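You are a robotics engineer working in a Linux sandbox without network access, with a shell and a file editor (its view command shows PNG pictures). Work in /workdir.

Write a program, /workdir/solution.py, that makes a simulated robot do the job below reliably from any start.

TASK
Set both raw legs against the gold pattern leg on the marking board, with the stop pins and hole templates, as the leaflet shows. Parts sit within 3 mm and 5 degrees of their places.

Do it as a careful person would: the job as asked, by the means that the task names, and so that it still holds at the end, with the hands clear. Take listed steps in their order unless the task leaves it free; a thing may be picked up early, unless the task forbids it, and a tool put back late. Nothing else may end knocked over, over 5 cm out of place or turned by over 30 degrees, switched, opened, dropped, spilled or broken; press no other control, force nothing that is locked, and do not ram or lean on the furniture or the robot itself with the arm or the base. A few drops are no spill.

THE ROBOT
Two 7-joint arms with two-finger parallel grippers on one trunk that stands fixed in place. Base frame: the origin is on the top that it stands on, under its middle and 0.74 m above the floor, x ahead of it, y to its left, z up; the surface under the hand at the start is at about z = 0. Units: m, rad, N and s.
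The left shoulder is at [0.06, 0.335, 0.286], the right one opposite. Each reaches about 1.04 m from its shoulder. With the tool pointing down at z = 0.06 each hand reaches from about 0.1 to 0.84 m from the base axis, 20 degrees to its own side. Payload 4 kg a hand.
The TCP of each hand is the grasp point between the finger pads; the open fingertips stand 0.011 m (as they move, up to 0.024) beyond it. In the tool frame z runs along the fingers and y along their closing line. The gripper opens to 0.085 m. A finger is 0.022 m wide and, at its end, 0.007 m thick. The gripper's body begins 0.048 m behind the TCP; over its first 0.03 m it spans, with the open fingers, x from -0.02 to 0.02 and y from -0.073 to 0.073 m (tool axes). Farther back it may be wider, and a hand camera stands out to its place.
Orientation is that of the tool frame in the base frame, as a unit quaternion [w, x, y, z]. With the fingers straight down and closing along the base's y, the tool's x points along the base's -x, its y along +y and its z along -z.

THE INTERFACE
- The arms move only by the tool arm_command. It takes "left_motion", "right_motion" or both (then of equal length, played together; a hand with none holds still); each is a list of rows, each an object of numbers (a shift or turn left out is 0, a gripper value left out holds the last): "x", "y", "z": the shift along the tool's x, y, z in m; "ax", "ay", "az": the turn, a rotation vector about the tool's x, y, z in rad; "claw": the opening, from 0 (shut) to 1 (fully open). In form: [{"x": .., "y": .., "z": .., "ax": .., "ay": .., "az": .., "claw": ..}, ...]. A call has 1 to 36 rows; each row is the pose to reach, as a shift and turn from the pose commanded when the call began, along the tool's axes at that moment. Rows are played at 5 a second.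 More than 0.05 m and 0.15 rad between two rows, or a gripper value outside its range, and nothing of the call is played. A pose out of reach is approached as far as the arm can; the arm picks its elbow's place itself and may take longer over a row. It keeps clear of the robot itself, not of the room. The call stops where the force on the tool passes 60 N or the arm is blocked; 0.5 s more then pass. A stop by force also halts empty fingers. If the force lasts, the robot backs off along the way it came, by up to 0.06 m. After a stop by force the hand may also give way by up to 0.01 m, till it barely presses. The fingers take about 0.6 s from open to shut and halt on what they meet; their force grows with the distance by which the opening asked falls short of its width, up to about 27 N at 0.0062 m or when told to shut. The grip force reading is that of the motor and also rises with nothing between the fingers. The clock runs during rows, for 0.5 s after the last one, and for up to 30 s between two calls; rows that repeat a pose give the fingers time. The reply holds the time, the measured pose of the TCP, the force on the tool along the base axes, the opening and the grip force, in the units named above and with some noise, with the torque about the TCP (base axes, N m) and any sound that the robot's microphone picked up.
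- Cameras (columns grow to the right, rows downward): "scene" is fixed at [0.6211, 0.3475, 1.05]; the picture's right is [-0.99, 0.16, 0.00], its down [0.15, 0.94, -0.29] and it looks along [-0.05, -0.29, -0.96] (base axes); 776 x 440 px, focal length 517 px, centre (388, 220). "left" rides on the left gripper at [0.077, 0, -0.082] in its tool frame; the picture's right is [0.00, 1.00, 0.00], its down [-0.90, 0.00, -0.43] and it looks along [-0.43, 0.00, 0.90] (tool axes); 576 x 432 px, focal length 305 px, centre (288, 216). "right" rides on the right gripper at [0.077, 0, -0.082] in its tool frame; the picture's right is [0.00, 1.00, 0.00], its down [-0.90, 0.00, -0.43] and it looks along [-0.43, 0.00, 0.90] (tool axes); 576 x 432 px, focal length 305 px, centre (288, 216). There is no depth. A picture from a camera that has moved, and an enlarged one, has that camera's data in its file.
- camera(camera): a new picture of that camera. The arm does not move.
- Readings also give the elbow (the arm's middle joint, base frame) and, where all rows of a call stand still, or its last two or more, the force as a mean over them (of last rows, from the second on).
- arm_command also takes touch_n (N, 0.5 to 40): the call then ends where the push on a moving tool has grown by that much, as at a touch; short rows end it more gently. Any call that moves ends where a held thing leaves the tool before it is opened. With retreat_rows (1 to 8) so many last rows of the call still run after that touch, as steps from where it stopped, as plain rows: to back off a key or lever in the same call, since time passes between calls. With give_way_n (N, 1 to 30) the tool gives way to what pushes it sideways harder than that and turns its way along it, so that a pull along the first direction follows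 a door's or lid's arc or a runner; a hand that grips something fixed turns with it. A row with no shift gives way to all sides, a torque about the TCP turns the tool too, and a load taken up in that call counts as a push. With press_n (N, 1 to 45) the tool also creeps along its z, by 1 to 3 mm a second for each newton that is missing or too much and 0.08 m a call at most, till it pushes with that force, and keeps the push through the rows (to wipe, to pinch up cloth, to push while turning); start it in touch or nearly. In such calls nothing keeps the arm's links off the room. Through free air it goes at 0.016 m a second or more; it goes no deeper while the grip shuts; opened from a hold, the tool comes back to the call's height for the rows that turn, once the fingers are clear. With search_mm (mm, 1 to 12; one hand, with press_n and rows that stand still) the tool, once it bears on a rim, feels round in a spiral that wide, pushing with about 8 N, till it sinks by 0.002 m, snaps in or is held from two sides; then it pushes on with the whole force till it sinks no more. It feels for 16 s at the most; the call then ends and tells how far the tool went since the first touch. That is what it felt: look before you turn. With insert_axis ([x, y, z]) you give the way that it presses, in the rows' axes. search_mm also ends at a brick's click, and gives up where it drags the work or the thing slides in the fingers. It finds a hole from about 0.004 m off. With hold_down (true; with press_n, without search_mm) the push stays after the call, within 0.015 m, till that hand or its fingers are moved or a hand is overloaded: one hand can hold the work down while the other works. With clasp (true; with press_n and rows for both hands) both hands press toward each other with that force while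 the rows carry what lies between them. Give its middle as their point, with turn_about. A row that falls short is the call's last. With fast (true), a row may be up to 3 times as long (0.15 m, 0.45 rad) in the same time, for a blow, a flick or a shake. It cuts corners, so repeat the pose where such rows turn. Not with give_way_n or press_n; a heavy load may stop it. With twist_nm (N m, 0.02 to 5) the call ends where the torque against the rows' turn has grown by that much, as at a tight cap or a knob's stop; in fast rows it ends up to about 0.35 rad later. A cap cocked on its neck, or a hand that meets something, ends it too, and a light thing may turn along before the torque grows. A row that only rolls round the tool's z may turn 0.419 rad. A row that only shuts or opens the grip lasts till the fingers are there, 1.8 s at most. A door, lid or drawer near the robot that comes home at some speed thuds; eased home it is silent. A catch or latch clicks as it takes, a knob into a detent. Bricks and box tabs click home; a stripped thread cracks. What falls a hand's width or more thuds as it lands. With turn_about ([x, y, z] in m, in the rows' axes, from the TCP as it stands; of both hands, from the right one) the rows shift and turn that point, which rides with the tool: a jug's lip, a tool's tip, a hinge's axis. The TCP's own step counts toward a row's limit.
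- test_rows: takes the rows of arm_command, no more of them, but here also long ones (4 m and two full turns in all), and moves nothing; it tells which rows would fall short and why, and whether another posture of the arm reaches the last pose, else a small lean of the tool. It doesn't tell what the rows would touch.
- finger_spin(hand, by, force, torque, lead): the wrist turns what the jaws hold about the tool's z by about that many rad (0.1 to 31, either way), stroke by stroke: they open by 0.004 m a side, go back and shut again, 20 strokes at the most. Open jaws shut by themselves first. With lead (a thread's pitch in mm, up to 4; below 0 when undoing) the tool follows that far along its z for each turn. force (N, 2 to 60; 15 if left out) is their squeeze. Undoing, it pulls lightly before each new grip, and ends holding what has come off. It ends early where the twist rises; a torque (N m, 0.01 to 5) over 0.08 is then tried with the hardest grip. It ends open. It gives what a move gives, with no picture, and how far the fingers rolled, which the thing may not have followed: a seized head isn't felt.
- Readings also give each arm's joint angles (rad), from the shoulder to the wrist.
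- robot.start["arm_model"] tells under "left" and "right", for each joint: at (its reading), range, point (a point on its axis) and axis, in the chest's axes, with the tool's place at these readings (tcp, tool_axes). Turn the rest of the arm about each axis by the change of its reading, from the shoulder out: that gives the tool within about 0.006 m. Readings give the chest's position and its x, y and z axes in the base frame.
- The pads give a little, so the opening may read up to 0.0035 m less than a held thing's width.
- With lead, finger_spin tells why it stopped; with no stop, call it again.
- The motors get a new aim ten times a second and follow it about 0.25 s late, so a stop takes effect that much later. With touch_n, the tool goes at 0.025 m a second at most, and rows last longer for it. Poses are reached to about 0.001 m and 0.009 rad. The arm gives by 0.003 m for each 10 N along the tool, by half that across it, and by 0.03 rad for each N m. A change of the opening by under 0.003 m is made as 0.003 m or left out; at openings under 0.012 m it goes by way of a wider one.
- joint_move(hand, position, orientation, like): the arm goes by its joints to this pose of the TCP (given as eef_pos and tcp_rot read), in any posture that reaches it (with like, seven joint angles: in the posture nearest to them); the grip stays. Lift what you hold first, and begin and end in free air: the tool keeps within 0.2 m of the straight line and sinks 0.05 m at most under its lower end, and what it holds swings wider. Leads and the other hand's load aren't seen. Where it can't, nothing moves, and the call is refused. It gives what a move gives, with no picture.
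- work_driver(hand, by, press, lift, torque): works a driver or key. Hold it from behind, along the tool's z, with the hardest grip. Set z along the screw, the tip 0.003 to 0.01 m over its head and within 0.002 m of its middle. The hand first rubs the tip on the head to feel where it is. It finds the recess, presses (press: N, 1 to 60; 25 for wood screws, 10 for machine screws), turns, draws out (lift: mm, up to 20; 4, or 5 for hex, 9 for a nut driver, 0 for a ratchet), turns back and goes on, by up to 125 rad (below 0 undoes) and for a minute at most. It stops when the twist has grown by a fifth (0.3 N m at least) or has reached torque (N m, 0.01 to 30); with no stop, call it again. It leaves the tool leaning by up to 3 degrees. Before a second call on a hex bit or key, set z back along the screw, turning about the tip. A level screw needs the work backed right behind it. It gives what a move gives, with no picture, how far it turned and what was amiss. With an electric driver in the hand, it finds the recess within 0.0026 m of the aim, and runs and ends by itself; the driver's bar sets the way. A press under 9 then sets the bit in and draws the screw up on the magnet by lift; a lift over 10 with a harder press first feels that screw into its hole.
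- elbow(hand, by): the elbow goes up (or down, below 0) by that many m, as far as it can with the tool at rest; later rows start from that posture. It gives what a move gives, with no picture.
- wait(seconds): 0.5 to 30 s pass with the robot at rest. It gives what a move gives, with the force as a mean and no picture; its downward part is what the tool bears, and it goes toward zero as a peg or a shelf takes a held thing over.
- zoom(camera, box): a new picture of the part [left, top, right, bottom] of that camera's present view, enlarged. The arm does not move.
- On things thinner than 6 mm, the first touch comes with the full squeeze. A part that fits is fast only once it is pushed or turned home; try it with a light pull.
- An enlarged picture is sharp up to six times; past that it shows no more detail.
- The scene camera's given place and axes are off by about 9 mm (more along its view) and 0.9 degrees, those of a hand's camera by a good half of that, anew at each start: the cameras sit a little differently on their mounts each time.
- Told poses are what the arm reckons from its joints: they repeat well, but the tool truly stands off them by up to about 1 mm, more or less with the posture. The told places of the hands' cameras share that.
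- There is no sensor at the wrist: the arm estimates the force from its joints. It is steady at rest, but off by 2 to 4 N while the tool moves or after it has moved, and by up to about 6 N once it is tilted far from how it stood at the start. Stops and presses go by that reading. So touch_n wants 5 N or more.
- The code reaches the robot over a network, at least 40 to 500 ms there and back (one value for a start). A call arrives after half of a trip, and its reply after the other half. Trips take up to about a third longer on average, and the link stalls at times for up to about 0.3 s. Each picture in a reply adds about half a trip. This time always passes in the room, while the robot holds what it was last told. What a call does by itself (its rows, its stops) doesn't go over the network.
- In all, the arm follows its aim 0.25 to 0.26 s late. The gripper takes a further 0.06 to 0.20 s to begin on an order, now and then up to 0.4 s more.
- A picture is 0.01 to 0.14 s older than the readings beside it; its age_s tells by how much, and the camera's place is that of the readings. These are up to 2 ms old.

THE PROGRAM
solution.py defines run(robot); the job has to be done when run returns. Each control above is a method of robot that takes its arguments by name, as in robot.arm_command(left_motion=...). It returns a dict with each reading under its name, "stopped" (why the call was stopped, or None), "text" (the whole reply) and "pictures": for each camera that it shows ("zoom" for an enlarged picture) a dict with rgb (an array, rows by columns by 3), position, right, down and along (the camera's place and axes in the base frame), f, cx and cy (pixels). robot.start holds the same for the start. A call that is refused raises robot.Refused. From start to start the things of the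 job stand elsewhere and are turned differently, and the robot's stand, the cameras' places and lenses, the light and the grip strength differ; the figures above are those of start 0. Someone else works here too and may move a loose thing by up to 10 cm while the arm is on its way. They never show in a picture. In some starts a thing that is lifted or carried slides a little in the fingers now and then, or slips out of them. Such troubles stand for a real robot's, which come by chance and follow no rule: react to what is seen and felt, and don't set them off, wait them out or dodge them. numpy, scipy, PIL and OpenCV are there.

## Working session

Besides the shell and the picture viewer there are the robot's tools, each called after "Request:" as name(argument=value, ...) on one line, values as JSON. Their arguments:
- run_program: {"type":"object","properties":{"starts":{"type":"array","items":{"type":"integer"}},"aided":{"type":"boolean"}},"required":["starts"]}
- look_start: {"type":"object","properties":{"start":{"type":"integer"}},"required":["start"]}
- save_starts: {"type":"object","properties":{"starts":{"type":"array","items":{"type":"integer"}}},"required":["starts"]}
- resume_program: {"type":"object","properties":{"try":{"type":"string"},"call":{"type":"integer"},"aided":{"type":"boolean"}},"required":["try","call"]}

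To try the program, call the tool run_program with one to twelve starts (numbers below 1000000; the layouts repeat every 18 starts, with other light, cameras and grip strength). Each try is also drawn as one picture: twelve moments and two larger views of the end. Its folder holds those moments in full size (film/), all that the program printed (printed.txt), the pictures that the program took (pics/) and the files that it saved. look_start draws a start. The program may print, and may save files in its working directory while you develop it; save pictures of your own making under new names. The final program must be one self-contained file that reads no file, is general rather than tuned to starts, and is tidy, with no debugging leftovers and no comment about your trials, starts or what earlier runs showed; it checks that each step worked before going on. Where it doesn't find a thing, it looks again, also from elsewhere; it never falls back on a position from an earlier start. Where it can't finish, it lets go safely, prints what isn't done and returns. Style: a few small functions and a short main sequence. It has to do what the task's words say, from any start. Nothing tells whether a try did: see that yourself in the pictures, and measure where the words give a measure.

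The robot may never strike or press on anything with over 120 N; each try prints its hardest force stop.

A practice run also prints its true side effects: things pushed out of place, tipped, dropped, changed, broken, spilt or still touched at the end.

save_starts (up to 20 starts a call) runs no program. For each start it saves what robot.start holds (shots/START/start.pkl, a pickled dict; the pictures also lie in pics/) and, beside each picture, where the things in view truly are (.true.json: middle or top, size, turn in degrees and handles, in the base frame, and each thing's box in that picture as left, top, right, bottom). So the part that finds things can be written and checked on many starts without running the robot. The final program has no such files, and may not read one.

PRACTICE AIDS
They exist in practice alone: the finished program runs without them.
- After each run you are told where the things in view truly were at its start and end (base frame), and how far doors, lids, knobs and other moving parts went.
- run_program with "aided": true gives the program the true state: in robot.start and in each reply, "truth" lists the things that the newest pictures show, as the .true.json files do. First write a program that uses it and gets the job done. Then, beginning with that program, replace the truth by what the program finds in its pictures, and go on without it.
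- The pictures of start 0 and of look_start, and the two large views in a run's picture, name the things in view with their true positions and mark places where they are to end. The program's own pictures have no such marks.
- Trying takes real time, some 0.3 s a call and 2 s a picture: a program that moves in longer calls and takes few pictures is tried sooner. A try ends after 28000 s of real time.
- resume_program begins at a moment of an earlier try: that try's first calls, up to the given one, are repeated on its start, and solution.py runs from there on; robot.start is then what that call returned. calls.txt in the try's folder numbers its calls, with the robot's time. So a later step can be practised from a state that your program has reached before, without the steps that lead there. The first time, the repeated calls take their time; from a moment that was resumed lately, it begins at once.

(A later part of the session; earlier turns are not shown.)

```bash
cd /workdir && cat src/40_vision.py
```

```text
# ---------------------------------------------------------------- seeing

TONES = np.float32([[1 / 3, 1, 0], [1 / 3, -1, 1], [1 / 3, 0, -1]])


def smoothed(rgb):
    return cv2.GaussianBlur(rgb.astype(np.float32), (0, 0), 0.8) + 10


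def tones(rgb):
    """Brightness, redness and yellowness, as logarithms so that shadows keep their colour."""
    return np.log(smoothed(rgb)) @ TONES


def wood_tone(rgb):
    pixels = tones(rgb)[::3, ::3].reshape(-1, 3)
    return np.median(pixels[(pixels[:, 1] > 0.08) & (pixels[:, 2] > 0.1)], axis=0)


def sample(image, pixels):
    flat = pixels.reshape(len(pixels), -1, 2).astype(np.float32)
    return cv2.remap(image, flat, None, cv2.INTER_LINEAR).reshape(pixels.shape[:-1] + image.shape[2:])


class View:
    """A picture from a hand camera, with what is known to be in the way of things in it."""

    def __init__(self, picture, mount, wood, hand):
        axes = np.transpose([picture["right"], picture["down"], picture["along"]])
        self.told = pose(picture["position"], turn_of(axes))
        self.pose = self.told @ mount
        self.focal, self.centre = picture["f"], np.array([picture["cx"], picture["cy"]]) - 0.5
        self.size = np.array(picture["rgb"].shape[1::-1])
        self.shades, self.image = smoothed(picture["rgb"]), tones(picture["rgb"]) - np.float32(wood)
        self.image[..., 0] -= np.median(self.image[..., 0])
        self.hand = hand

    @property
    def eye(self):
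        return self.pose[:3, 3]

    def pixels(self, points):
        seen = (points - self.eye) @ self.pose[:3, :3]
        return seen[..., :2] / np.maximum(seen[..., 2:], 0.01) * self.focal + self.centre

    def scale(self, point):
        """Pixels to a metre at that point."""
        return self.focal / norm(point - self.eye)

    def shows(self, points, things):
        pixels = self.pixels(points)
        shown = ((pixels > 3) & (pixels < self.size - 4)).all(1)
        for thing in [self.hand] + things:
            back = inv(thing.pose)
            shown[shown] = ~thing.kind.shape.hides(apply(back, points[shown]), apply(back, self.eye)[0])
        return shown

    def outline(self, thing, things):
        """The edge bits of the thing that this picture should show."""
        bits = thing.kind.shape.outline(apply(inv(thing.pose), self.eye)[0])
        return bits[self.shows(apply(thing.pose, thing.kind.shape.at[bits]), things)]

    def colour(self, name):
        """How well each pixel has that colour, from 0 to 1."""
        light, red, yellow = cv2.split(self.image)
        grey = np.minimum((-red - yellow - 0.17) / 0.1, np.minimum(-yellow - 0.04, red + 0.36) / 0.05)
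        fits = {"blue": lambda: np.minimum(-red - 0.28, -yellow - 0.25) / 0.08,
                "gold": lambda: np.minimum(yellow - red - 0.1, -red - 0.01) / 0.05,
                "red": lambda: np.minimum(red - 0.8 * yellow - 0.12, red + 0.04) / 0.12,
                "grey": lambda: grey,
                "dark": lambda: np.minimum(np.minimum(-light / 4 - red - yellow - 0.2, 2 * red + 0.72) / 0.12, (0.25 - light) / 0.3),
                "pale": lambda: np.minimum((light - 0.1) / 0.2, np.minimum(-red - 0.06, red + 0.36) / 0.05),
                "wood": lambda: np.minimum((light - 0.06) / 0.15, (0.09 - abs(red)) / 0.04)}
        return fits[name]().clip(0, 1)


EDGE_WEIGHTS = np.float32([1, 2, 2])
RESTING = (0.01, 0.01, 1e-5, 1e-5, 1e-5, 0.2)
UNSURE = (0.01, 0.01, 0.008, 0.01, 0.01, 0.2)
FALLEN = (0.008, 0.008, 0.002, 0.12, 0.12, 0.2)
ASKEW = (0.003, 0.003, 0.003, 0.05, 0.05, 0.05)
BOLTED = (0.003, 0.003, 0.002, 0.004, 0.004, 0.005)
HELD = (0.004, 0.002, 0.004, 0.015, 0.06, 0.03)


def edge_profiles(view, ends, reach):
    """For bits between two pixel ends: their middles, normals, and the edge strength along each normal."""
    middle, along = ends.mean(0), ends[1] - ends[0]
    normal = unit(along[:, ::-1] * (-1, 1))
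    offsets = np.arange(-reach - 1, reach + 2)
    line = middle[:, None] + np.linspace(-0.45, 0.45, 5)[:, None] * along[:, None]
    values = sample(view.shades, line[:, :, None] + offsets[:, None] * normal[:, None, None]).mean(1)
    values = values / (values.mean(1, keepdims=True) + 1) @ TONES
    return middle, normal, norm((values[:, 2:] - values[:, :-2]) * EDGE_WEIGHTS, axis=2)


def match_edges(view, thing, bits, within):
    """The likeliest edge for each bit within about that distance: its pixel, normal and weight."""
    shape, sigma = thing.kind.shape, max(within * view.scale(thing.middle), 1.2)
    ends = view.pixels(apply(thing.pose, shape.at[bits] + shape.half[bits] * [[[-1]], [[1]]]))
    reach = int(2.5 * sigma) + 1
    middle, normal, strength = edge_profiles(view, ends, reach)
    before, here, after = strength[:, :-2], strength[:, 1:-1], strength[:, 2:]
    offsets = np.arange(1 - reach, reach) + 0.5 * (after - before) / np.maximum(2 * here - before - after, 1e-6)
    merit = ((here >= before) & (here > after)) * here**2 / (here**2 + 0.12**2) * np.exp(-0.5 * (offsets / sigma)**2)
    best = np.arange(len(bits)), (merit * here**0.3).argmax(1)
    length = np.minimum(norm(ends[1] - ends[0], axis=1) / view.scale(thing.middle) / (4 * MM), 1)
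    return middle + normal * offsets[best][:, None].clip(-reach, reach), normal, merit[best], length


def fit(scene, spread, things, first):
    """Fit the numbers x, each about 0 +- spread, so that the (view, thing) pairs of scene(x) match the pictures."""
    x, spread = np.zeros(len(spread)), np.asarray(spread)
    bits = [view.outline(thing, things) for view, thing in scene(x)]
    for within in np.geomspace(first, 0.3 * MM, 8) if any(map(len, bits)) else ():
        edges = [match_edges(*pair, shown, within) if len(shown) else None for pair, shown in zip(scene(x), bits)]

        def misses(x):
            return np.concatenate([
                ((view.pixels(apply(thing.pose, thing.kind.shape.at[shown])) - edge[0]) * edge[1]).sum(1)
                / max(0.5 * within * view.scale(thing.middle), 0.7)
                for (view, thing), shown, edge in zip(scene(x), bits, edges) if edge])

        miss, trust = misses(x), np.concatenate([edge[2] * edge[3] for edge in edges if edge])
        slopes = np.transpose([misses(x + step) - miss for step in np.diag(spread) / 100]) * 100
        step = np.zeros(len(x))
        for _ in range(5):
            weighted = slopes.T * trust / (1 + (miss + slopes @ step)**2) / 4
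            step = -np.linalg.solve(weighted @ slopes + np.eye(len(x)), weighted @ miss + x / spread)
        x = x + step * spread
    return x


def offset(views, group, things, spread, first, frame):
    """The motion that brings the group of things to where the pictures show it, spread along the frame's axes."""
    def motion(x):
        return frame @ pose(x[:3], x[3:]) @ inv(frame)

    def scene(x):
        shift = motion(x)
        return [(view, thing.moved(shift)) for view in views for thing in group]

    return motion(fit(scene, spread, things, first))


def refine(views, thing, things, spread, first=2 * MM):
    return thing.moved(offset(views, [thing], things, spread, first, pose(thing.middle)))


def lower_parts(*things):
    points = np.vstack([thing.skin for thing in things])
    return points[points[:, 2] < points[:, 2].min() + 0.09]


def right_way_round(view, thing):
    """From -1 to 1: whether the thing's light end shows lighter than its dark end."""
    light, dark = sample(view.image, view.pixels(apply(thing.pose, np.array(thing.kind.ends) * MM)))[:, 0]
    return np.clip(light - dark, -1, 1)


def quality(view, thing, things, share=0.15):
    """How well the thing shows where it is thought to be, from 0 to 1, if that share of its outline is in sight."""
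    shape, bits = thing.kind.shape, view.outline(thing, things)
    if len(bits) < max(share * len(shape.outline(apply(inv(thing.pose), view.eye)[0])), 10):
        return 0.0
    _, _, merit, length = match_edges(view, thing, bits, 0.5 * MM)
    owner = shape.owner[bits]
    pieces = [owner == k for k in range(len(shape.pieces)) if (owner == k).mean() > 0.12]
    if not pieces:
        return 0.0
    weakest = min(np.average(merit[piece], weights=length[piece]) for piece in pieces)
    colour = sample(view.colour(thing.kind.colour), view.pixels(apply(thing.pose, shape.inner[bits[owner >= 0]]))).mean()
    return np.average(merit, weights=length) * min(1.0, colour / 0.4) * min(1.0, 0.4 + 2 * weakest)


def edge_maps(view, step):
    """Edge strength for eight directions, spread out by the step in pixels."""
    image = cv2.GaussianBlur(view.image * EDGE_WEIGHTS, (0, 0), max(step / 4, 0.3))
    dx, dy = (cv2.Sobel(image, -1, k, 1 - k) * max(step / 4, 1) / 4 for k in (1, 0))
    strength = (dx * dx + dy * dy).sum(2)
    angle = np.arctan2(2 * (dx * dy).sum(2), (dx * dx - dy * dy).sum(2))
    strength = strength / (strength + 0.15**2)
    wide = np.ones((int(step) | 1,) * 2)
    maps = np.array([cv2.GaussianBlur(cv2.dilate(strength * np.exp(4 * np.cos(angle - k * np.pi / 4) - 4), wide),
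                                      (0, 0), step / 3) for k in range(8)])
    return maps - 0.5 * np.array([cv2.blur(one, (int(8 * step),) * 2) for one in maps])


def search(view, kind, rests, spot, reach, things):
    """Poses near the spot, in any of those rests and yaws, that suit the picture best."""
    shape = kind.shape
    step = max(shape.radius / 25, reach / 12)
    grid = box(*[np.arange(-reach, reach + MM / 10, step)] * 2, [0])
    edges, colour = edge_maps(view, max(step * view.scale(spot), 1)), view.colour(kind.colour)
    found = []
    for rest in rests:
        yaws = 360 / (kind.turns if rest[2, 2] > 0.9 else 1)
        for yaw in np.arange(0, yaws, np.degrees(2 * step / shape.radius)):
            at = spin(z=yaw) @ rest
            at = shifted(at, (spot - apply(at, shape.balance)[0]) * (1, 1, 0))
            bits = view.outline(Thing(kind, at), things)
            if len(bits) < 12:
                continue
            length = norm(shape.half[bits], axis=1).cumsum()
            bits = bits[np.searchsorted(length, np.linspace(0, length[-1], 90))]
            points = apply(at, shape.at[bits])
            along = view.pixels(apply(at, shape.at[bits] + shape.half[bits])) - view.pixels(points)
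            way = (np.arctan2(along[:, 1], along[:, 0]) * 8 / np.pi + 4).round().astype(int) % 8
            u, v = view.pixels(points + grid[:, None]).round().clip(0, view.size - 1).astype(int).transpose(2, 0, 1)
            inner = sample(colour, view.pixels(apply(at, shape.inner[bits[::2]]) + grid[:, None]))
            score = edges[way, v, u].mean(1) + 0.3 * inner.mean(1)
            found.append((score.max(), Thing(kind, shifted(at, grid[score.argmax()]))))
    best = [thing for _, thing in sorted(found, key=lambda pair: -pair[0])[:5]]
    return best + [thing.moved(pose(thing.middle) @ spin(z=180) @ pose(-thing.middle)) for thing in best[:3]], step


def spots(view, kind, centre, things, floor):
    """Places around the centre, just over the floor, with a patch of the kind's colour and size."""
    cell = max(kind.shape.radius / 12, 3 * MM)
    axis = np.arange(-0.45, 0.45, cell)
    points = box(axis, axis, [min(kind.shape.middle[2], 0.015)]) + centre * (1, 1, 0)
    points[:, 2] += floor(points)
    colour = sample(view.colour(kind.colour), view.pixels(points).reshape(len(axis), -1, 2)).ravel()
    colour[colour > 0] *= view.shows(points[colour > 0], things)
    size = np.ptp(kind.shape.corners, axis=0)[:2].mean() / cell
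    near, far = (cv2.GaussianBlur(colour.reshape(len(axis), -1), (0, 0), size * k) for k in (0.35, 1.0))
    score = near - 0.8 * far
    peaks = np.flatnonzero((score == cv2.dilate(score, np.ones((int(size) | 1,) * 2))) & (score > 0.1))
    return points[peaks[np.argsort(-score.ravel()[peaks])]]
```

```bash
cd /workdir && cat src/50_arm.py src/60_bench.py
```

```text
# ---------------------------------------------------------------- one arm

class Arm:
    def __init__(self, robot, side):
        self.robot, self.side = robot, side
        points = np.array(robot.start["arm_model"][side]["point"]) + robot.start["chest position"]
        self.shoulder = np.r_[points[0, :2], points[1, 2]]
        self.mount, self.wood = np.eye(4), wood_tone(robot.start["pictures"][side]["rgb"])
        self.load = None            # what the fingers hold, with its pose in the tool frame
        self.tried = []             # the tool poses of its grips since a part was last seated; others are preferred
        self.board_views, self.parked = [], False
        self.read(robot.start)

    def read(self, reply):
        turn = Rotation.from_quat(np.roll(reply[f"{self.side}_tcp_rot"], -1)).as_rotvec()
        self.tool = pose(reply[f"{self.side}_eef_pos"], turn)
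        self.gap, self.elbow = reply[f"{self.side}_finger_gap"], np.array(reply[f"{self.side}_elbow"])

    def call(self, control, **arguments):
        """Use a control of the robot; tell whether it ran to its end."""
        try:
            reply = control(**arguments)
        except self.robot.Refused:
            return False
        self.read(reply)
        self.parked = False
        return not reply["stopped"]

    def play(self, rows, **options):
        gap = self.gap
        arrived = self.call(self.robot.arm_command, **{f"{self.side}_motion": rows}, **options)
        if self.load and self.gap < max(gap, 0.008) - 4 * MM:
            name, self.load = self.load.kind.name, None
            raise Trouble(f"the {name} slipped out of the fingers")
        return arrived

    def follow(self, way, **options):
        """Go through the poses and come to rest, with the elbow kept up; tell whether nothing stopped the hand."""
        for part in np.array_split(way, len(way) // (14 if self.load else 8) + 1):
            if not self.load and min(self.tool[2, 3], *part[:, 2, 3]) > ALOFT and self.swing(part[-1]):
                continue
            steps = inv(self.tool) @ np.vstack([part, part[[-1, -1]]])
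            rows = [dict(zip(("x", "y", "z", "ax", "ay", "az"), map(float, np.r_[step[:3, 3], turn_of(step)])))
                    for step in steps]
            if not self.play(rows, **options):
                return False
            if not options and norm(self.elbow - posture(self.shoulder, self.tool[None])[1]) > 0.06:
                self.call(self.robot.elbow, hand=self.side, by=0.3)
        return True

    def slide(self, goal, step=0.01, **options):
        return self.follow(between(self.tool, goal, step, 0.05), **options)

    def set_gap(self, gap):
        self.play([{"claw": float(np.clip(gap / 0.085, 0, 1))}] * 3)

    def swing(self, tool):
        """Bring the arm by its joints, in free air, to that pose in the posture that the plans count on."""
        signs = (-1, 1, 1, 1, 1, 1, 1) if self.side == "left" else (1, 1, -1, 1, -1, 1, -1)
        like = posture(self.shoulder, tool[None])[0][0] * signs
        turn = np.roll(Rotation.from_matrix(tool[:3, :3]).as_quat(), 1)
        return self.call(self.robot.joint_move, hand=self.side, position=tool[:3, 3].tolist(),
                         orientation=turn.tolist(), like=like.tolist())

    def body(self):
        """The arm where it is now, as something for the other arm to keep clear of."""
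        wrist = apply(self.tool, (0, 0, -WRIST_TO_TCP))[0]
        cube = box(*[(-0.05, 0.05)] * 3)
        links = [np.vstack([a + cube, b + cube]) for a, b in [(self.shoulder, self.elbow), (self.elbow, wrist)]]
        hand = apply(self.tool, box((-0.05, 0.1), (-0.075, 0.075), (-0.36, 0.025)))
        return Thing(Kind("arm", Shape([piece / MM for piece in links + [hand]], bit=1000)), np.eye(4))

    def view_of(self, picture):
        return View(picture, self.mount, self.wood, Thing(hand_in_view(round(self.gap, 3)), self.tool))

    def picture(self):
        return self.view_of(self.robot.camera(camera=self.side)["pictures"][self.side])

    def close_up(self, view, points, spare):
        """An enlarged picture of those points of the view, with so much to spare around them."""
        pixels, spare = view.pixels(points).clip(0, view.size), spare * view.scale(points.mean(0))
        low, high = pixels.min(0) - spare, pixels.max(0) + spare
        half = view.size / 2 * np.clip(((high - low) / view.size).max(), 1 / 6, 1)
        middle = ((low + high) / 2).clip(half, view.size - half)
        frame = np.r_[middle - half, middle + half].round().astype(int).tolist()
        return self.view_of(self.robot.zoom(camera=self.side, box=frame)["pictures"]["zoom"])

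    def pictures(self, *things):
        """The whole view, and a close one of the lower parts of the things."""
        view = self.picture()
        return [view, self.close_up(view, lower_parts(*things), 0.012)]


# ---------------------------------------------------------------- finding things

SURE = 0.45
LOOKOUTS = [(0.2, 0), (0, -0.3), (0, 0.3), (-0.15, -0.2), (0.05, -0.45), (-0.1, 0.2), (0.1, 0.4), (-0.1, 0)]


def any_side():
    return RANDOM.uniform(0, 2 * np.pi)


class Bench:
    """The two arms and what is known of the things around them."""

    def __init__(self, robot):
        self.arms = [Arm(robot, "left"), Arm(robot, "right")]
        self.wanted = {LEAFLET: 1, GOLD: 1, RAW: 2, BLOCK: 1, TEMPLATE: 2, PIN: 2}
        self.things = [Thing(STAND, np.eye(4))]
        self.board = None
        self.seated = {}            # the part of each step that is done
        self.thorough = False       # whether things may lie askew or on each other

    def besides(self, thing):
        return [other for other in self.things if other is not thing]

    def loose(self):
        return [thing for thing in self.things if thing.kind in self.wanted and thing not in self.seated.values()]

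    def missing(self, kind):
        return self.wanted[kind] > sum(thing.kind is kind for thing in self.things)

    def other(self, arm):
        return self.arms[arm is self.arms[0]]

    def travel(self, arm, *goals):
        """Move the hand, with what it holds, clear of everything to the first goal that it can get to."""
        things = self.things + [self.other(arm).body()]
        free = np.array(goals)[np.isfinite(effort(arm.shoulder, np.array(goals), arm.gap, things, arm.load))]
        for goal in free[:8]:
            way, _ = find_way(arm.shoulder, arm.tool, goal, arm.gap, things, arm.load)
            if way is not None:
                break
        else:
            raise Trouble("there is no free way")
        if not arm.follow(way) or difference(arm.tool, goal)[0] > 0.01:
            raise Trouble("the arm did not get there")

    def park(self, arm):
        """Fold the arm up, as far to its own side as there is room."""
        if not arm.parked:
            self.travel(arm, *[pose(arm.shoulder) @ spin(z=heading) @ pose((0.25, 0, 0.15)) @ spin(x=180)
                               for heading in np.sign(arm.shoulder[1]) * np.arange(90, -31, -15)])
            arm.parked = True

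    def look_at(self, point, arms=None, side=None, height=0.43):
        """Bring a camera to that height over the point, if wished from that side; return its arm."""
        turns = np.array([spin(180, tilt, yaw) for tilt, yaw in product(range(-30, 61, 15), range(0, 360, 20))])
        cameras = turns @ CAMERA
        sights = cameras[:, :3, 2]
        lengths = height / -np.minimum(sights[:, 2], -0.1)
        tools = shifted(turns, point - lengths[:, None] * sights - cameras[:, :3, 3])
        wish = unit(np.r_[(0, 0) if side is None else -0.6 * np.array([np.cos(side), np.sin(side)]), -1])
        costs = {arm: effort(arm.shoulder, tools, 0.085, self.things) + 3 * norm(sights - wish, axis=1)
                 + norm(tools[:, :3, 3] - arm.shoulder, axis=1) + 0.15 * norm(turn_of(inv(arm.tool) @ tools), axis=1)
                 + 0.3 * arm.parked for arm in arms or self.arms}
        arm = min(costs, key=lambda arm: costs[arm].min())
        if self.board:
            self.park(self.other(arm))
        self.travel(arm, *tools[np.argsort(costs[arm])[:40:2]])
        return arm

    def has_room(self, view, thing):
        """Whether the thing is neither inside a known one nor just the picture of one of its kind over again."""
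        others = [other for other in self.things
                  if (thing.kind, other.kind) != (PIN, BLOCK) and other.kind not in (WALL, LEAFLET)]
        behind = view.eye + 1.5 * (apply(thing.pose, thing.kind.shape.inner) - view.eye)
        own = view.shows(behind, [other for other in others if other.kind is thing.kind]).sum()
        return own > 0.4 * view.shows(behind, []).sum() and all(
            norm(thing.middle - other.middle) > 0.012
            and other.kind.shape.distance(apply(inv(other.pose), thing.skin)).min() > -4 * MM for other in others)

    def settled(self, view, thing):
        """The thing, fitted with any tilt and moved along the line of sight till it lies on something."""
        for first in (6 * MM, 3 * MM, 2 * MM):
            shifts = np.arange(-0.05, 0.02, MM)[:, None] * unit(thing.middle - view.eye)
            touching = clearance((thing.skin + shifts[:, None]) @ np.eye(3, 4), self.things) < 0
            thing = refine([view], thing.moved(pose(shifts[touching.argmax()])), self.things, FALLEN, first)
        return thing

    def identify(self, arm, view, kind, spot, rests):
        """The thing of that kind near the spot, or None."""
        reach = 0.012 + kind.shape.radius / 3
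        close = arm.close_up(view, spot[None], kind.shape.radius + reach)
        floor = self.floor_under(spot[None])[0] * (rests is kind.rests)
        candidates, step = search(close, kind, raised(rests, floor), spot, reach, self.things)
        fitted = [refine([close], thing, self.things, RESTING if self.board else UNSURE, step) for thing in candidates]
        fallen = [self.settled(close, thing) for thing in fitted if self.thorough]
        marks = {thing: quality(close, thing, self.things, 0.5) - 0.1 * (thing in fallen) for thing in fitted + fallen}
        return max((thing for thing in marks if marks[thing] > SURE and self.has_room(close, thing)), default=None,
                   key=lambda thing: marks[thing] + 0.15 * right_way_round(close, thing))

    def locate(self, views, thing):
        """Measure anew where a loose thing is; tell whether it shows there."""
        at_rest = any(np.allclose(thing.pose[2], rest[2], atol=5e-4) for rest in thing.kind.rests)
        found = refine(views, thing, self.things, RESTING if at_rest else ASKEW, 3 * MM)
        seen = max(quality(view, found, self.besides(thing)) for view in views) > SURE
        if seen:
            thing.pose = found.pose
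        return seen

    def place_of(self, step):
        return Thing(step.kind, self.board.pose @ step.place)

    def drift(self, views, part, without=None):
        """How the board with its seated parts shows moved in these pictures, near the part."""
        group = [self.board] + [thing for thing in self.seated.values() if thing is not without]
        return offset(views, group, self.besides(without) + [part], BOLTED, 3 * MM, pose(part.middle))

    def sight_seat(self, arm, view, step):
        """The part that a close look shows at or near the step's place, or None, and whether it sits well."""
        part, known = self.place_of(step), self.seated.get(step)
        views = [view, arm.close_up(view, lower_parts(part), 0.012)]
        drift = self.drift(views, part, known)
        found = refine(views, part.moved(drift), self.besides(known), ASKEW, 3 * MM)
        if max(quality(view, found, self.besides(known)) for view in views) < SURE:
            return None, False
        found = found.moved(inv(drift))
        near = norm((found.middle - part.middle) * (1, 1, 0.35)) < 2.5 * MM
        return found, near and difference(found.pose, part.pose)[1] < np.radians(4)

    def seat(self, step):
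        self.seated[step] = self.place_of(step)
        self.things.append(self.seated[step])
        for arm in self.arms:
            arm.tried.clear()

    def floor_under(self, points):
        """The height of the board under the points that are over it, and zero for the others."""
        if not self.board:
            return np.zeros(len(points))
        return 0.016 * (abs(apply(inv(self.board.pose), points)[:, :2]).max(1) < 0.12)

    def could_be_at(self, kind, spot):
        x, y, _ = apply(inv(self.board.pose), spot)[0]
        free = self.thorough or clearance(np.r_[spot[:2], 0.012, 0][None], self.things) > 6 * MM
        return free and (0.15 < x < 0.45 if kind is LEAFLET else -0.4 < x < 0.33) and abs(y) < 0.62

    def detect(self, arm, centre):
        """Bring what is known of the things around the centre up to date with the arm's camera."""
        view = arm.picture()
        for thing in self.loose():
            if (view.shows(thing.skin, self.besides(thing)).mean() > 0.8 and not self.locate([view], thing)
                    and not self.locate([arm.close_up(view, thing.skin, 0.012)], thing)):
                self.things.remove(thing)
        for step in STEPS:
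            if step not in self.seated and self.missing(step.kind) and quality(view, self.place_of(step), self.things) > 0.2:
                part, sits = self.sight_seat(arm, view, step)
                if sits:
                    self.seat(step)
                elif part and self.has_room(view, part):
                    self.things.append(part)
        for kind in filter(self.missing, self.wanted):
            places = [(spot, kind.rests) for spot in spots(view, kind, centre, self.things, self.floor_under)
                      if self.could_be_at(kind, spot)]
            if kind is PIN:
                places = [(hole, [pose((0, 0, 0.008))]) for block in self.things if block.kind is BLOCK
                          for hole in apply(block.pose, [(-0.025, 0, 0.03), (0.025, 0, 0.03)])] + places
            for spot, rests in places[:8]:
                if self.missing(kind) and view.shows(spot[None], self.things)[0]:
                    self.things += filter(None, [self.identify(arm, view, kind, spot, rests)])

    def survey(self, first, side=None):
        """Look at the first point, and then over the bench from ever other sides till every thing is found."""
        centres = [first * (1, 1, 0)] * (3 if self.thorough else 1)
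        for turn, centre in enumerate([*centres, *apply(self.board.pose, np.array(2 * LOOKOUTS) @ np.eye(2, 3))]):
            self.thorough |= turn > len(LOOKOUTS)
            with suppress(Trouble):
                self.detect(self.look_at(centre, side=side), centre)
            if not any(map(self.missing, self.wanted)):
                break
            side = any_side() if self.thorough or turn > 2 else None
        self.wanted.update({kind: 0 for kind in (LEAFLET, BLOCK) if self.missing(kind)})
        self.thorough = True

    def find_anew(self, arm, part):
        """Raise the hand clear of where the part was let go, and see where it and all others are now."""
        self.things.append(part)
        with suppress(Trouble):
            self.look_at(part.middle * (1, 1, 0), [arm])
        self.things.remove(part)
        self.inspect()
        self.survey(part.middle, any_side())

    def inspect(self):
        """Look at the seated parts, from all sides if need be, and forget those that never show in their seats."""
        doubtful = list(self.seated)
        for side in (None, *any_side() + np.pi * np.array([0, 1, 0.5, 1.5])):
            if doubtful:
                with suppress(Trouble):
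                    arm = self.look_at(self.board.middle, side=side)
                    view = arm.picture()
                    doubtful = [step for step in doubtful if not self.sight_seat(arm, view, step)[1]]
        for step in doubtful:
            self.things.remove(self.seated.pop(step))

    def find_board(self):
        for arm in self.arms:
            arm.slide(raised(arm.tool, max(0.37 - arm.tool[2, 3], 0)), 0.025)
            arm.swing(pose(arm.tool[:3, 3]) @ spin(x=180))
        arm = self.arms[0]
        for x, y in [(0.38, 0.0), (0.45, 0.1), (0.3, 0.2), (0.35, -0.1)]:
            view = self.look_at(np.array([x, y, 0]), [arm], side=np.pi / 2).picture()
            for spot in spots(view, BOARD, np.array([0.4, 0, 0]), self.things, self.floor_under)[:2]:
                self.board = self.identify(arm, view, BOARD, spot, BOARD.rests)
                if self.board:
                    self.board.pose = pose(self.board.pose[:3, 3] * (1, 1, 0), turn_of(self.board.pose) * (0, 0, 1))
                    shoulders = apply(inv(self.board.pose), [arm.shoulder for arm in self.arms])
                    wall = self.board.pose @ pose((max(0.42, shoulders[:, 0].max() + 0.105), 0, 0))
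                    self.things += [self.board, Thing(WALL, wall)]
                    return
        raise Trouble("the marking board is not to be seen")

    def calibrate(self, arm, height):
        """Learn from more pictures of the board, taken from two sides, how the camera sits on the hand."""
        views, first = arm.board_views, self.board.pose
        toward = np.arctan2(*(arm.shoulder - self.board.middle)[1::-1])
        for side in (-1.4, 1.4):
            self.look_at(self.board.middle, [arm], toward + side, height)
            views.append(arm.close_up(arm.picture(), self.board.skin, 0.02))

        def scene(x):
            for view in views:
                view.pose = view.told @ arm.mount @ pose(x[:3], x[3:6])
            return [(view, Thing(BOARD, first @ pose((x[6], x[7], 0), (0, 0, x[8])))) for view in views]

        x = fit(scene, [0.004, 0.004, 0.007, 0.01, 0.01, 0.01, 0.01, 0.01, 0.02], self.things, 8 * MM)
        self.board.pose = scene(x)[0][1].pose
        arm.mount = arm.mount @ pose(x[:3], x[3:6])
```

```bash
cd /workdir && cat src/70_job.py; cat mk.sh build.sh lg.sh; cat devhook.py 2>/dev/null | head -120
```

```text
# ---------------------------------------------------------------- the job

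HOVER = 22 * MM
PROBES = [(0, 0), (1.5, 0), (-1.5, 0), (0, 1.5), (0, -1.5), (3, 0), (-3, 0)]    # mm along and across the line of sight


def over(bench, step, goal, height, aside):
    """A pose above the goal; above a step's place it is over the seat's rim and so many biases aside."""
    if not step:
        return raised(goal, height)
    return shifted(raised(goal, step.kind.sink + height), bench.board.pose[:3, :3] @ step.bias * aside * MM)


def way_cost(bench, move, limit):
    """What it costs to carry the thing as the move says; infinite if there is no way within the limit."""
    shoulder, things, load = move.arm.shoulder, bench.besides(move.thing), Thing(move.thing.kind, inv(move.grip.pose))
    with suppress(Trouble):
        start = raised(lift_off(shoulder, move.tool, move.grip.width, things, load), LIFT)
        end = over(bench, move.step, move.goal, HOVER, 12) @ move.grip.pose
        return find_way(shoulder, start, end, move.grip.width, things, load, 15 * limit)[1] / 15
    return np.inf


def choose(bench, step):
    """The easiest move of a loose part to the step's place, or else to a spot where it can be taken anew."""
    goal, parts = bench.place_of(step).pose, [thing for thing in bench.loose() if thing.kind is step.kind]
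    for aim, count in [(step, 0), (None, 60), (None, 200)]:
        spots, best, least = free_spots(step.kind, bench.things, bench.board, count), None, np.inf
        options = [replace(move, step=aim) for part in parts
                   for move in islice(moves(bench.arms, part, goal, bench.besides(part), spots), 8)]
        for move in sorted(options, key=lambda move: move.cost):
            cost = move.cost + way_cost(bench, move, least - move.cost)
            if cost < least:
                best, least = move, cost
        if best:
            return best
    bench.things = [thing for thing in bench.things if thing not in parts]
    raise Trouble(f"no {step.kind.name} can be brought to its place")


def approach(bench, move):
    move.arm.tried.append(move.tool)
    bench.park(bench.other(move.arm))
    move.arm.set_gap(move.grip.width + FINGER_ROOM)
    bench.travel(move.arm, move.tool @ BACK_OFF)


def take(bench, move):
    """Close in on the thing in stages, looking at it before each, and grip it."""
    arm, thing = move.arm, move.thing
    bench.things.remove(thing)
    for ahead in (pose((0, 0, -0.035)), np.eye(4)):
        if not bench.locate(arm.pictures(thing), thing):
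            raise Trouble(f"the {thing.kind.name} is not where it was")
        arm.slide(move.tool @ ahead, 0.005, touch_n=10)
        if difference(arm.tool, move.tool @ ahead)[0] > 3.5 * MM:
            raise Trouble(f"the fingers did not get to the {thing.kind.name}")
    arm.set_gap(0)
    if abs(arm.gap - move.grip.width) > 4.5 * MM:
        raise Trouble(f"the fingers missed the {thing.kind.name}")
    arm.load = thing.moved(inv(arm.tool))


def lift(bench, move):
    """Take up the load's weight, draw it in if it stands too far out for the arm's strength, and raise it."""
    arm = move.arm
    start = lift_off(arm.shoulder, arm.tool, arm.gap, bench.things, arm.load)
    move.thing.pose = start @ arm.load.pose
    corners = [arm.tool, raised(arm.tool, 8 * MM), raised(start, 8 * MM), raised(start, LIFT)]
    if not arm.follow(np.vstack([between(a, b, 0.006, 0.05) for a, b in pairwise(corners)])):
        raise Trouble(f"the {move.thing.kind.name} did not come up")


def sight_in(bench, move):
    """Measure how the load sits in the fingers; return its goal as the same pictures show it."""
    arm, held = move.arm, move.arm.load.moved(move.arm.tool)
    views = arm.pictures(held, Thing(held.kind, move.goal))
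    held = held.moved(offset(views, [held], bench.things, HELD, 4 * MM, arm.tool))
    if quality(views[1], held, bench.things) < SURE:
        raise Trouble(f"the {held.kind.name} does not sit in the fingers as it should")
    arm.load = held.moved(inv(arm.tool))
    return bench.drift(views, held) @ move.goal if move.step else move.goal


def put(bench, move):
    """Carry the load to its goal and lower it by sight and touch till it is down."""
    arm, step = move.arm, move.step
    sink = step.kind.sink if step else 0

    def lower(goal, height, aside, pace):
        arm.slide(over(bench, step, goal, height, aside) @ inv(arm.load.pose), pace, touch_n=15)

    bench.travel(arm, over(bench, step, move.goal, HOVER, 12) @ inv(arm.load.pose))
    across = arm.tool[:3, 1] * (1, 1, 0)
    for probe in np.array(PROBES) * MM @ [np.cross(across, (0, 0, 1)), across]:
        lower(sight_in(bench, move), 8 * MM, 6, 0.005)
        goal = shifted(sight_in(bench, move), probe)
        lower(goal, 3.5 * MM, 6, 0.003)
        lower(goal, 3.5 * MM, 1, 0.003)
        lower(goal, -4 * MM - sink, 1, 0.002)
        if (arm.tool @ arm.load.pose)[2, 3] < goal[2, 3] + 3 * MM + sink / 5:
            return
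        lower(goal, 12 * MM, 1, 0.005)
    raise Trouble(f"the {move.thing.kind.name} does not go down")


def put_back(bench, move):
    """Set down what the hand still holds, where it came from if there is a way."""
    arm = move.arm
    with suppress(Trouble):
        if arm.load:
            arm.set_gap(0)
            bench.travel(arm, raised(move.thing.pose, LIFT) @ inv(arm.load.pose))
    with suppress(Trouble):
        if arm.load:
            arm.slide(raised(arm.tool, -arm.load.moved(arm.tool).skin[:, 2].min() - 0.012), 0.003, touch_n=10)


def let_go(move):
    """Open the fingers and draw them back; return the part as it was last between them."""
    arm = move.arm
    part = arm.load.moved(arm.tool) if arm.load else Thing(move.thing.kind, arm.tool @ inv(move.grip.pose))
    arm.load = None
    arm.set_gap(move.grip.width + FINGER_ROOM)
    arm.slide(arm.tool @ BACK_OFF, 0.008)
    return part


def carry_out(bench, move):
    """Take the part, put it down and see what came of it."""
    arm, step = move.arm, move.step
    approach(bench, move)
    try:
        take(bench, move)
        lift(bench, move)
        put(bench, move)
    except Trouble as trouble:
        print(f"Trying again: {trouble}")
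        put_back(bench, move)
        step = None
    part = let_go(move)
    if not step:
        bench.find_anew(arm, part)
        return
    bench.seat(step)
    if not bench.sight_seat(arm, arm.picture(), step)[1]:
        bench.inspect()


def work_on(bench, step):
    """Look where the parts are now, and move one toward the step's place."""
    nearest = min((thing.middle for thing in bench.loose() if thing.kind is step.kind), default=bench.board.middle,
                  key=lambda middle: norm(middle - bench.board.middle))
    bench.survey((2 * nearest + bench.board.middle) / 3)
    if step not in bench.seated:
        carry_out(bench, choose(bench, step))


def do_steps(bench):
    """Work through the steps in order, till a look from above shows all parts in their seats."""
    turns = dict.fromkeys(STEPS, 12)
    while step := next((step for step in STEPS if step not in bench.seated), None):
        if not turns[step]:
            raise Trouble(f"the {step.name} could not be seated")
        turns[step] -= 1
        try:
            work_on(bench, step)
            if len(bench.seated) == len(STEPS):
                bench.inspect()
        except Trouble as trouble:
            print(f"Trying again: {trouble}")


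def run(robot):
    bench = Bench(robot)
    try:
        bench.find_board()
        for arm in bench.arms:
            bench.calibrate(arm, 0.43)
        bench.survey(apply(bench.board.pose, (0.25, 0, 0))[0])
        for arm in bench.arms:
            with suppress(Trouble):
                bench.calibrate(arm, 0.16)
        do_steps(bench)
    except Trouble as trouble:
        print(f"Stopped: {trouble}. Not done:", ", ".join(step.name for step in STEPS if step not in bench.seated))
    for arm in bench.arms:
        with suppress(Trouble):
            bench.park(arm)
#!/bin/bash
cd /workdir; ./build.sh; cat lib.py devhook.py $1 > solution.py; python3 -c "import solution"
#!/bin/bash
cd /workdir; cat src/*.py > lib.py
#!/bin/bash
# compact log: lg.sh run [from-pattern]
grep -v "identify.* no \|  travel \|locate ok\|^calib" $(ls -d runs/$1* | head -1)/log.txt | sed 's/stopped in row/row/; s/; the commanded pose is now the measured one//' | cut -c1-${W:-190}


# ==== DEV
import pickle as _pk, time as _time, traceback as _tb
np.set_printoptions(precision=3,suppress=True,linewidth=200)
_log=open("log.txt","w") if __name__!="solution" else None
_print=print
def print(*a):
    _print(*a,file=_log,flush=True)
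    if len(a)==1 and ': ' in a[0] or str(a[0]).startswith('Stopped'): _print(*a)
_n=[0]; _G=[0]; _B=[]; _calls=[0]
_hv=hand_in_view
def hand_in_view(g): _G[0]=g; return _hv(g)
_vi=View.__init__
def _init(self,picture,mount,wood,hand):
    _vi(self,picture,mount,wood,hand); _n[0]+=1; self.n=_n[0]; self.rgb=picture['rgb']; _calls[0]+=1
    cv2.imwrite('p%03d.jpg'%self.n,picture['rgb'][:,:,::-1],[1,95])
    b=_B[0]
    _pk.dump(dict(pic={k:v for k,v in picture.items() if k!='rgb'},mount=mount,wood=wood,tool=hand.pose,gap=_G[0],truth=_T[0],things=[(t.kind.name,t.pose) for t in b.things],
      load=[(a.load.kind.name,a.tool@a.load.pose) for a in b.arms if a.load]),open('p%03d.pk'%self.n,'wb'))
View.__init__=_init
_bi=Bench.__init__
_T=[None]
class _Rob:
    def __init__(s,r): s.r=r
    def __getattr__(s,n):
        f=getattr(s.r,n)
        if n not in ('camera','zoom'): return f
        def g(**k):
            r=f(**k); _T[0]=r.get('truth') or _T[0]; return r
        return g
def _binit(self,robot): _bi(self,_Rob(robot)); _B.append(self)
def _tru(th):
    T=_T[0]; T=T.get('things',[]) if isinstance(T,dict) else T
    c=[t for t in T or [] if t['name']==th.kind.name and 'centre' in t]
    if not c: return ''
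    t=min(c,key=lambda t:norm(t['centre']-th.middle)); e=(th.middle-t['centre'])*1000
    return '[%s err %s y%.0f t%.0f]'%('TRUE' if norm(e)<9 else 'FALSE',e.round(0),t.get('yaw',0),t.get('tilt',0))
Bench.__init__=_binit
def _desc(th):
    p=th.pose; return '%s %s yaw %.1f tilt %.1f'%(th.kind.name,(th.middle*1000).round(1),np.degrees(np.arctan2(p[1,0],p[0,0])),np.degrees(np.arccos(min(1,p[2,2]))))
def _d(a,b,m):
    return '%s mm %s deg'%(((apply(b,m)-apply(a,m))[0]*1000).round(1),np.degrees(turn_of(b@inv(a))).round(1))
_q=quality; _Q=[]; _FITS=[]
def quality(view,thing,things,*a):
    q=_q(view,thing,things,*a); _Q.append((q,view.n,thing)); _FITS.append((view.n,thing.kind.name,thing.pose.copy(),q)); return q
def _qs(): return ' '.join('p%d:%.2f'%(n,q) for q,n,_ in _Q)
def _wrap(owner,name,after,before=None):
    f=getattr(owner,name) if owner else globals()[name]
    def g(*a,**k):
        _Q.clear(); t=_time.process_time(); s=before(*a) if before else None
        try: r=f(*a,**k)
        except Trouble as e: print('  !!',name,e,_qs()); raise
        after(r,s,_time.process_time()-t,*a,**k); return r
    if owner: setattr(owner,name,g)
    else: globals()[name]=g
def _ident(r,s,t,self,arm,view,kind,spot,rests):
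    b=max(_Q,key=lambda e:e[0]) if _Q else None
    print('    identify',kind.name,(spot*1000).round(),'p%d/%d'%(view.n,_n[0]),'OK '+_desc(r)+_tru(r) if r else 'no',np.round(sorted([e[0] for e in _Q])[::-1][:4],2))
_wrap(Bench,'identify',_ident)
_wrap(Bench,'locate',lambda r,s,t,self,views,th: print('    locate','ok' if r else 'LOST',_desc(th),_d(s,th.pose,th.kind.shape.middle),_qs(),_tru(th)),lambda self,v,th:th.pose.copy())
_wrap(Bench,'travel',lambda r,s,t,self,arm,*g: print('  travel',arm.side,(arm.tool[:3,3]*1000).round(),'tilt %.0f'%np.degrees(np.arccos(min(1,-arm.tool[2,2]))),'elbow %.0f'%(1000*norm(arm.elbow-posture(arm.shoulder,arm.tool[None])[1][0])),'j',np.round(arm.last[arm.side+'_joint angles'],1),'t',arm.last['time'],'call',_calls[0],'cpu %.1f'%t))
_wrap(Bench,'calibrate',lambda r,s,t,self,arm,h: print("calib",arm.side,(arm.mount[:3,3]*1000).round(1),(turn_of(arm.mount)*1000).round(1),_desc(self.board),'wood',arm.wood.round(2)))
_rd=Arm.read
def _read(self,reply): self.last=reply; return _rd(self,reply)
Arm.read=_read
def _call(self,control,**a):
    try: reply=control(**a)
    except self.robot.Refused as e: print('    REFUSED',e); return False
    was=self.tool; _calls[0]+=1; self.read(reply); s=self.side; self.parked=False
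    if 'like' in a:
        d=difference(pose(a['position'],Rotation.from_quat(np.roll(a['orientation'],-1)).as_rotvec()),self.tool); dj=np.abs(np.subtract(a['like'],reply[s+'_joint angles'])).max()
        if d[0]>0.006 or d[1]>0.04 or dj>0.3: print('      SWING off #%d'%_calls[0],np.round(d,3),np.round(a['like'],2),reply[s+'_joint angles'])
    if s+'_motion' in a:
        r=a[s+'_motion'][-1]; aim=was@pose([r.get(k,0) for k in 'xyz'],[r.get(k,0) for k in ('ax','ay','az')]); d=difference(aim,self.tool)
        if not reply['stopped'] and (d[0]>0.006 or d[1]>0.04): print('      SHORT #%d'%_calls[0],np.round(d,3),'j',reply[s+'_joint angles'],'model',posture(self.shoulder,aim[None])[0][0].round(2),reply['text'][:200].replace('\n',' '))
    if reply['stopped'] or 'touch_n' in a or 'press_n' in a or 'claw' in a.get(s+'_motion',[{}])[0]:
        print('      #%d'%_calls[0],(self.tool[:3,3]*1000).round(1),'F',reply[s+'_force'],'gap %.1f'%(self.gap*1000),'STOP '+reply['stopped'] if reply['stopped'] else '')
    for l in reply['text'].split('\n'):
        if 'sound' in l.lower() or 'heard' in l.lower(): print('      SOUND',l)
    return not reply['stopped']
Arm.call=_call
def _ch(r,s,t,bench,step):
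    m,direct=r,r.step; tl=lambda T:round(np.degrees(np.arccos(min(1,-T[2,2]))))
    print('CHOOSE',step.name,'direct' if direct else 'detour to %s'%_desc(Thing(step.kind,m.goal)),m.arm.side,_desc(m.thing),'cost %.1f tilt %d/%d w%d'%(m.cost,tl(m.thing.pose@m.grip.pose),tl(m.goal@m.grip.pose),m.grip.width*1000),'cpu %.1f'%t)
_wrap(None,'choose',_ch)
_wrap(None,'take',lambda *a:None); _wrap(None,'lift',lambda r,s,t,b,m: print('    lifted',(m.arm.tool[:3,3]*1000).round(1),'drag %.0f'%(1000*norm((m.thing.middle-s))),'F',m.arm.last[m.arm.side+'_force']),lambda b,m:m.thing.middle); _wrap(None,'put',lambda *a:None)
def _si(r,s,t,bench,move):
    arm,goal=move.arm,move.goal
    now=arm.tool@arm.load.pose
    print('    sight load',_d(arm.tool@s,now,np.zeros(3)),'board',_d(goal,r,np.zeros(3)),'to go',_d(now,r,np.zeros(3)),_qs(),_tru(Thing(arm.load.kind,now)))
_wrap(None,'sight_in',_si,lambda bench,m:m.arm.load.pose.copy())
_rf=refine; _R=[0]
def refine(views,thing,*a):
    r=_rf(views,thing,*a); _R[0]=_d(thing.pose,r.pose,thing.kind.shape.middle); return r
_wrap(Bench,'sight_seat',lambda r,s,t,bench,arm,view,step:print('SEAT',step.name,'YES' if r[1] else 'NO',_R[0],_qs()))
_run=run
def run(robot):
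    try: _run(robot)
    except Exception as e: print(_tb.format_exc()); _print('EXC',repr(e))
    print('END cpu',_time.process_time(),'board',_B[0].board and _desc(_B[0].board))
    _pk.dump(_FITS,open('fits.pk','wb'))
```

```bash
cd /workdir && cat sh.py | head -60; ./lg.sh 026_start18 | grep -n -B14 -A12 "does not sit" | head -80
```

```text
import sys
from dev import *
a=sys.argv; o=dict(x.split('=') for x in a if '=' in x)
show(a[1],[int(x) for x in a[2:] if '=' not in x],int(o.get('c',3)),float(o.get('s',1)),plain='p' in o)
19-    sight load [ 0.7 -0.3  0.1] mm [-0.1 -0.1  0.1] deg board [-0.3  2.7  0.1] mm [-0.2 -0.   0.1] deg to go [  0.4   1.4 -17.7] mm [ 0.1 -0.1 -0.2] deg p63:0.86 [TRUE err [-1.  1. -0.] y90 
20-      #177 [543.   10.  199.9] F [-1.7, 0.7, -7.5] gap 16.0 
21-      #178 [543.2   9.9 198.8] F [-1.4, 1.0, -7.6] gap 16.0 
22-      #179 [543.6   9.7 186.4] F [-0.9, 1.0, 1.7] gap 16.0 
23-      #180 [543.3   9.8 186.4] F [-0.9, -0.3, 0.3] gap 25.7 
24-SEAT gold pattern leg YES [-0.5 -0.  -0.4] mm [0.1 0.1 0.3] deg p64:0.85 p65:0.83
25-CHOOSE left raw leg detour to raw leg [533.4 220.2  88.9] yaw -172.9 tilt 0.0 right raw leg [803.8 -59.2  88.9] yaw 178.1 tilt 0.0 cost 29.5 tilt 60/60 w16 cpu 0.8
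26-      SWING off #192 [0.001 0.004] [-0.56 -0.01 -0.    1.6   0.21  1.27 -0.54] [-0.204, -0.023, 0.349, 1.604, 0.22, 1.274, -0.548]
27-      #196 [ 310.2 -329.9  435.9] F [-0.1, 0.3, -1.5] gap 26.4 
28-      #206 [809.6 -21.2 165.1] F [-1.8, 1.5, -0.1] gap 26.4 
29-      #209 [825.1 -21.8 156.4] F [-1.2, 1.9, -0.4] gap 26.4 
30-      #210 [840.7 -22.9 147.8] F [-2.0, 2.4, -1.8] gap 26.4 
31-      #211 [840.6 -21.8 148.1] F [-1.4, 4.4, -1.0] gap 16.0 
32-    lifted [822.8 -30.1 179.5] drag 20 F [0.1, 2.5, -9.8]
33:  !! sight_in the raw leg does not sit in the fingers as it should p72:0.00
34:  !! put the raw leg does not sit in the fingers as it should p72:0.00
35:Trying again: the raw leg does not sit in the fingers as it should
36-      #217 [563.7 265.9 169.2] F [-1.8, 2.4, -10.2] gap 16.0 
37-      #220 [822.3 -28.7 158.9] F [-0.3, 2.8, -5.9] gap 16.0 
38-      #221 [822.3 -29.6 148. ] F [0.8, 1.6, -3.2] gap 16.0 STOP row 7 (right hand): the force on the tool changed by as much as was asked; the commanded pose now lies on the row's line, as f
39-      #222 [822.2 -29.4 147.9] F [-0.2, 2.7, -1.6] gap 25.7 
40-SEAT gold pattern leg YES [ 0.2  1.3 -3.6] mm [0.1 0.2 0.1] deg p73:0.78 p74:0.73
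41-    identify raw leg [791. -63.  15.] p75/76 OK raw leg [785.4 -67.6  88.9] yaw 176.1 tilt 0.0[TRUE err [-1.  0. -0.] y176 t0] [0.69 0.69 0.69 0.69]
42-CHOOSE left raw leg detour to raw leg [678.5 275.8  88.9] yaw -118.6 tilt 0.0 left raw leg [784.7 -67.3  88.9] yaw 176.3 tilt 0.0 cost 28.8 tilt 45/45 w16 cpu 1.7
43-      #250 [649.1 -44.2 320.6] F [-2.9, -0.4, -2.1] gap 25.7 
44-      #262 [800.1 -27.4 172.9] F [-0.6, -1.7, -0.9] gap 25.7 
45-      #265 [824.4 -29.7 148.3] F [-2.3, -2.5, -0.2] gap 25.7 
46-      #266 [824.8 -29.9 149.7] F [-2.1, -4.1, 1.3] gap 16.0 
47-    lifted [787.8 -13.3 180.3] drag 40 F [0.2, -2.0, -8.3]
```

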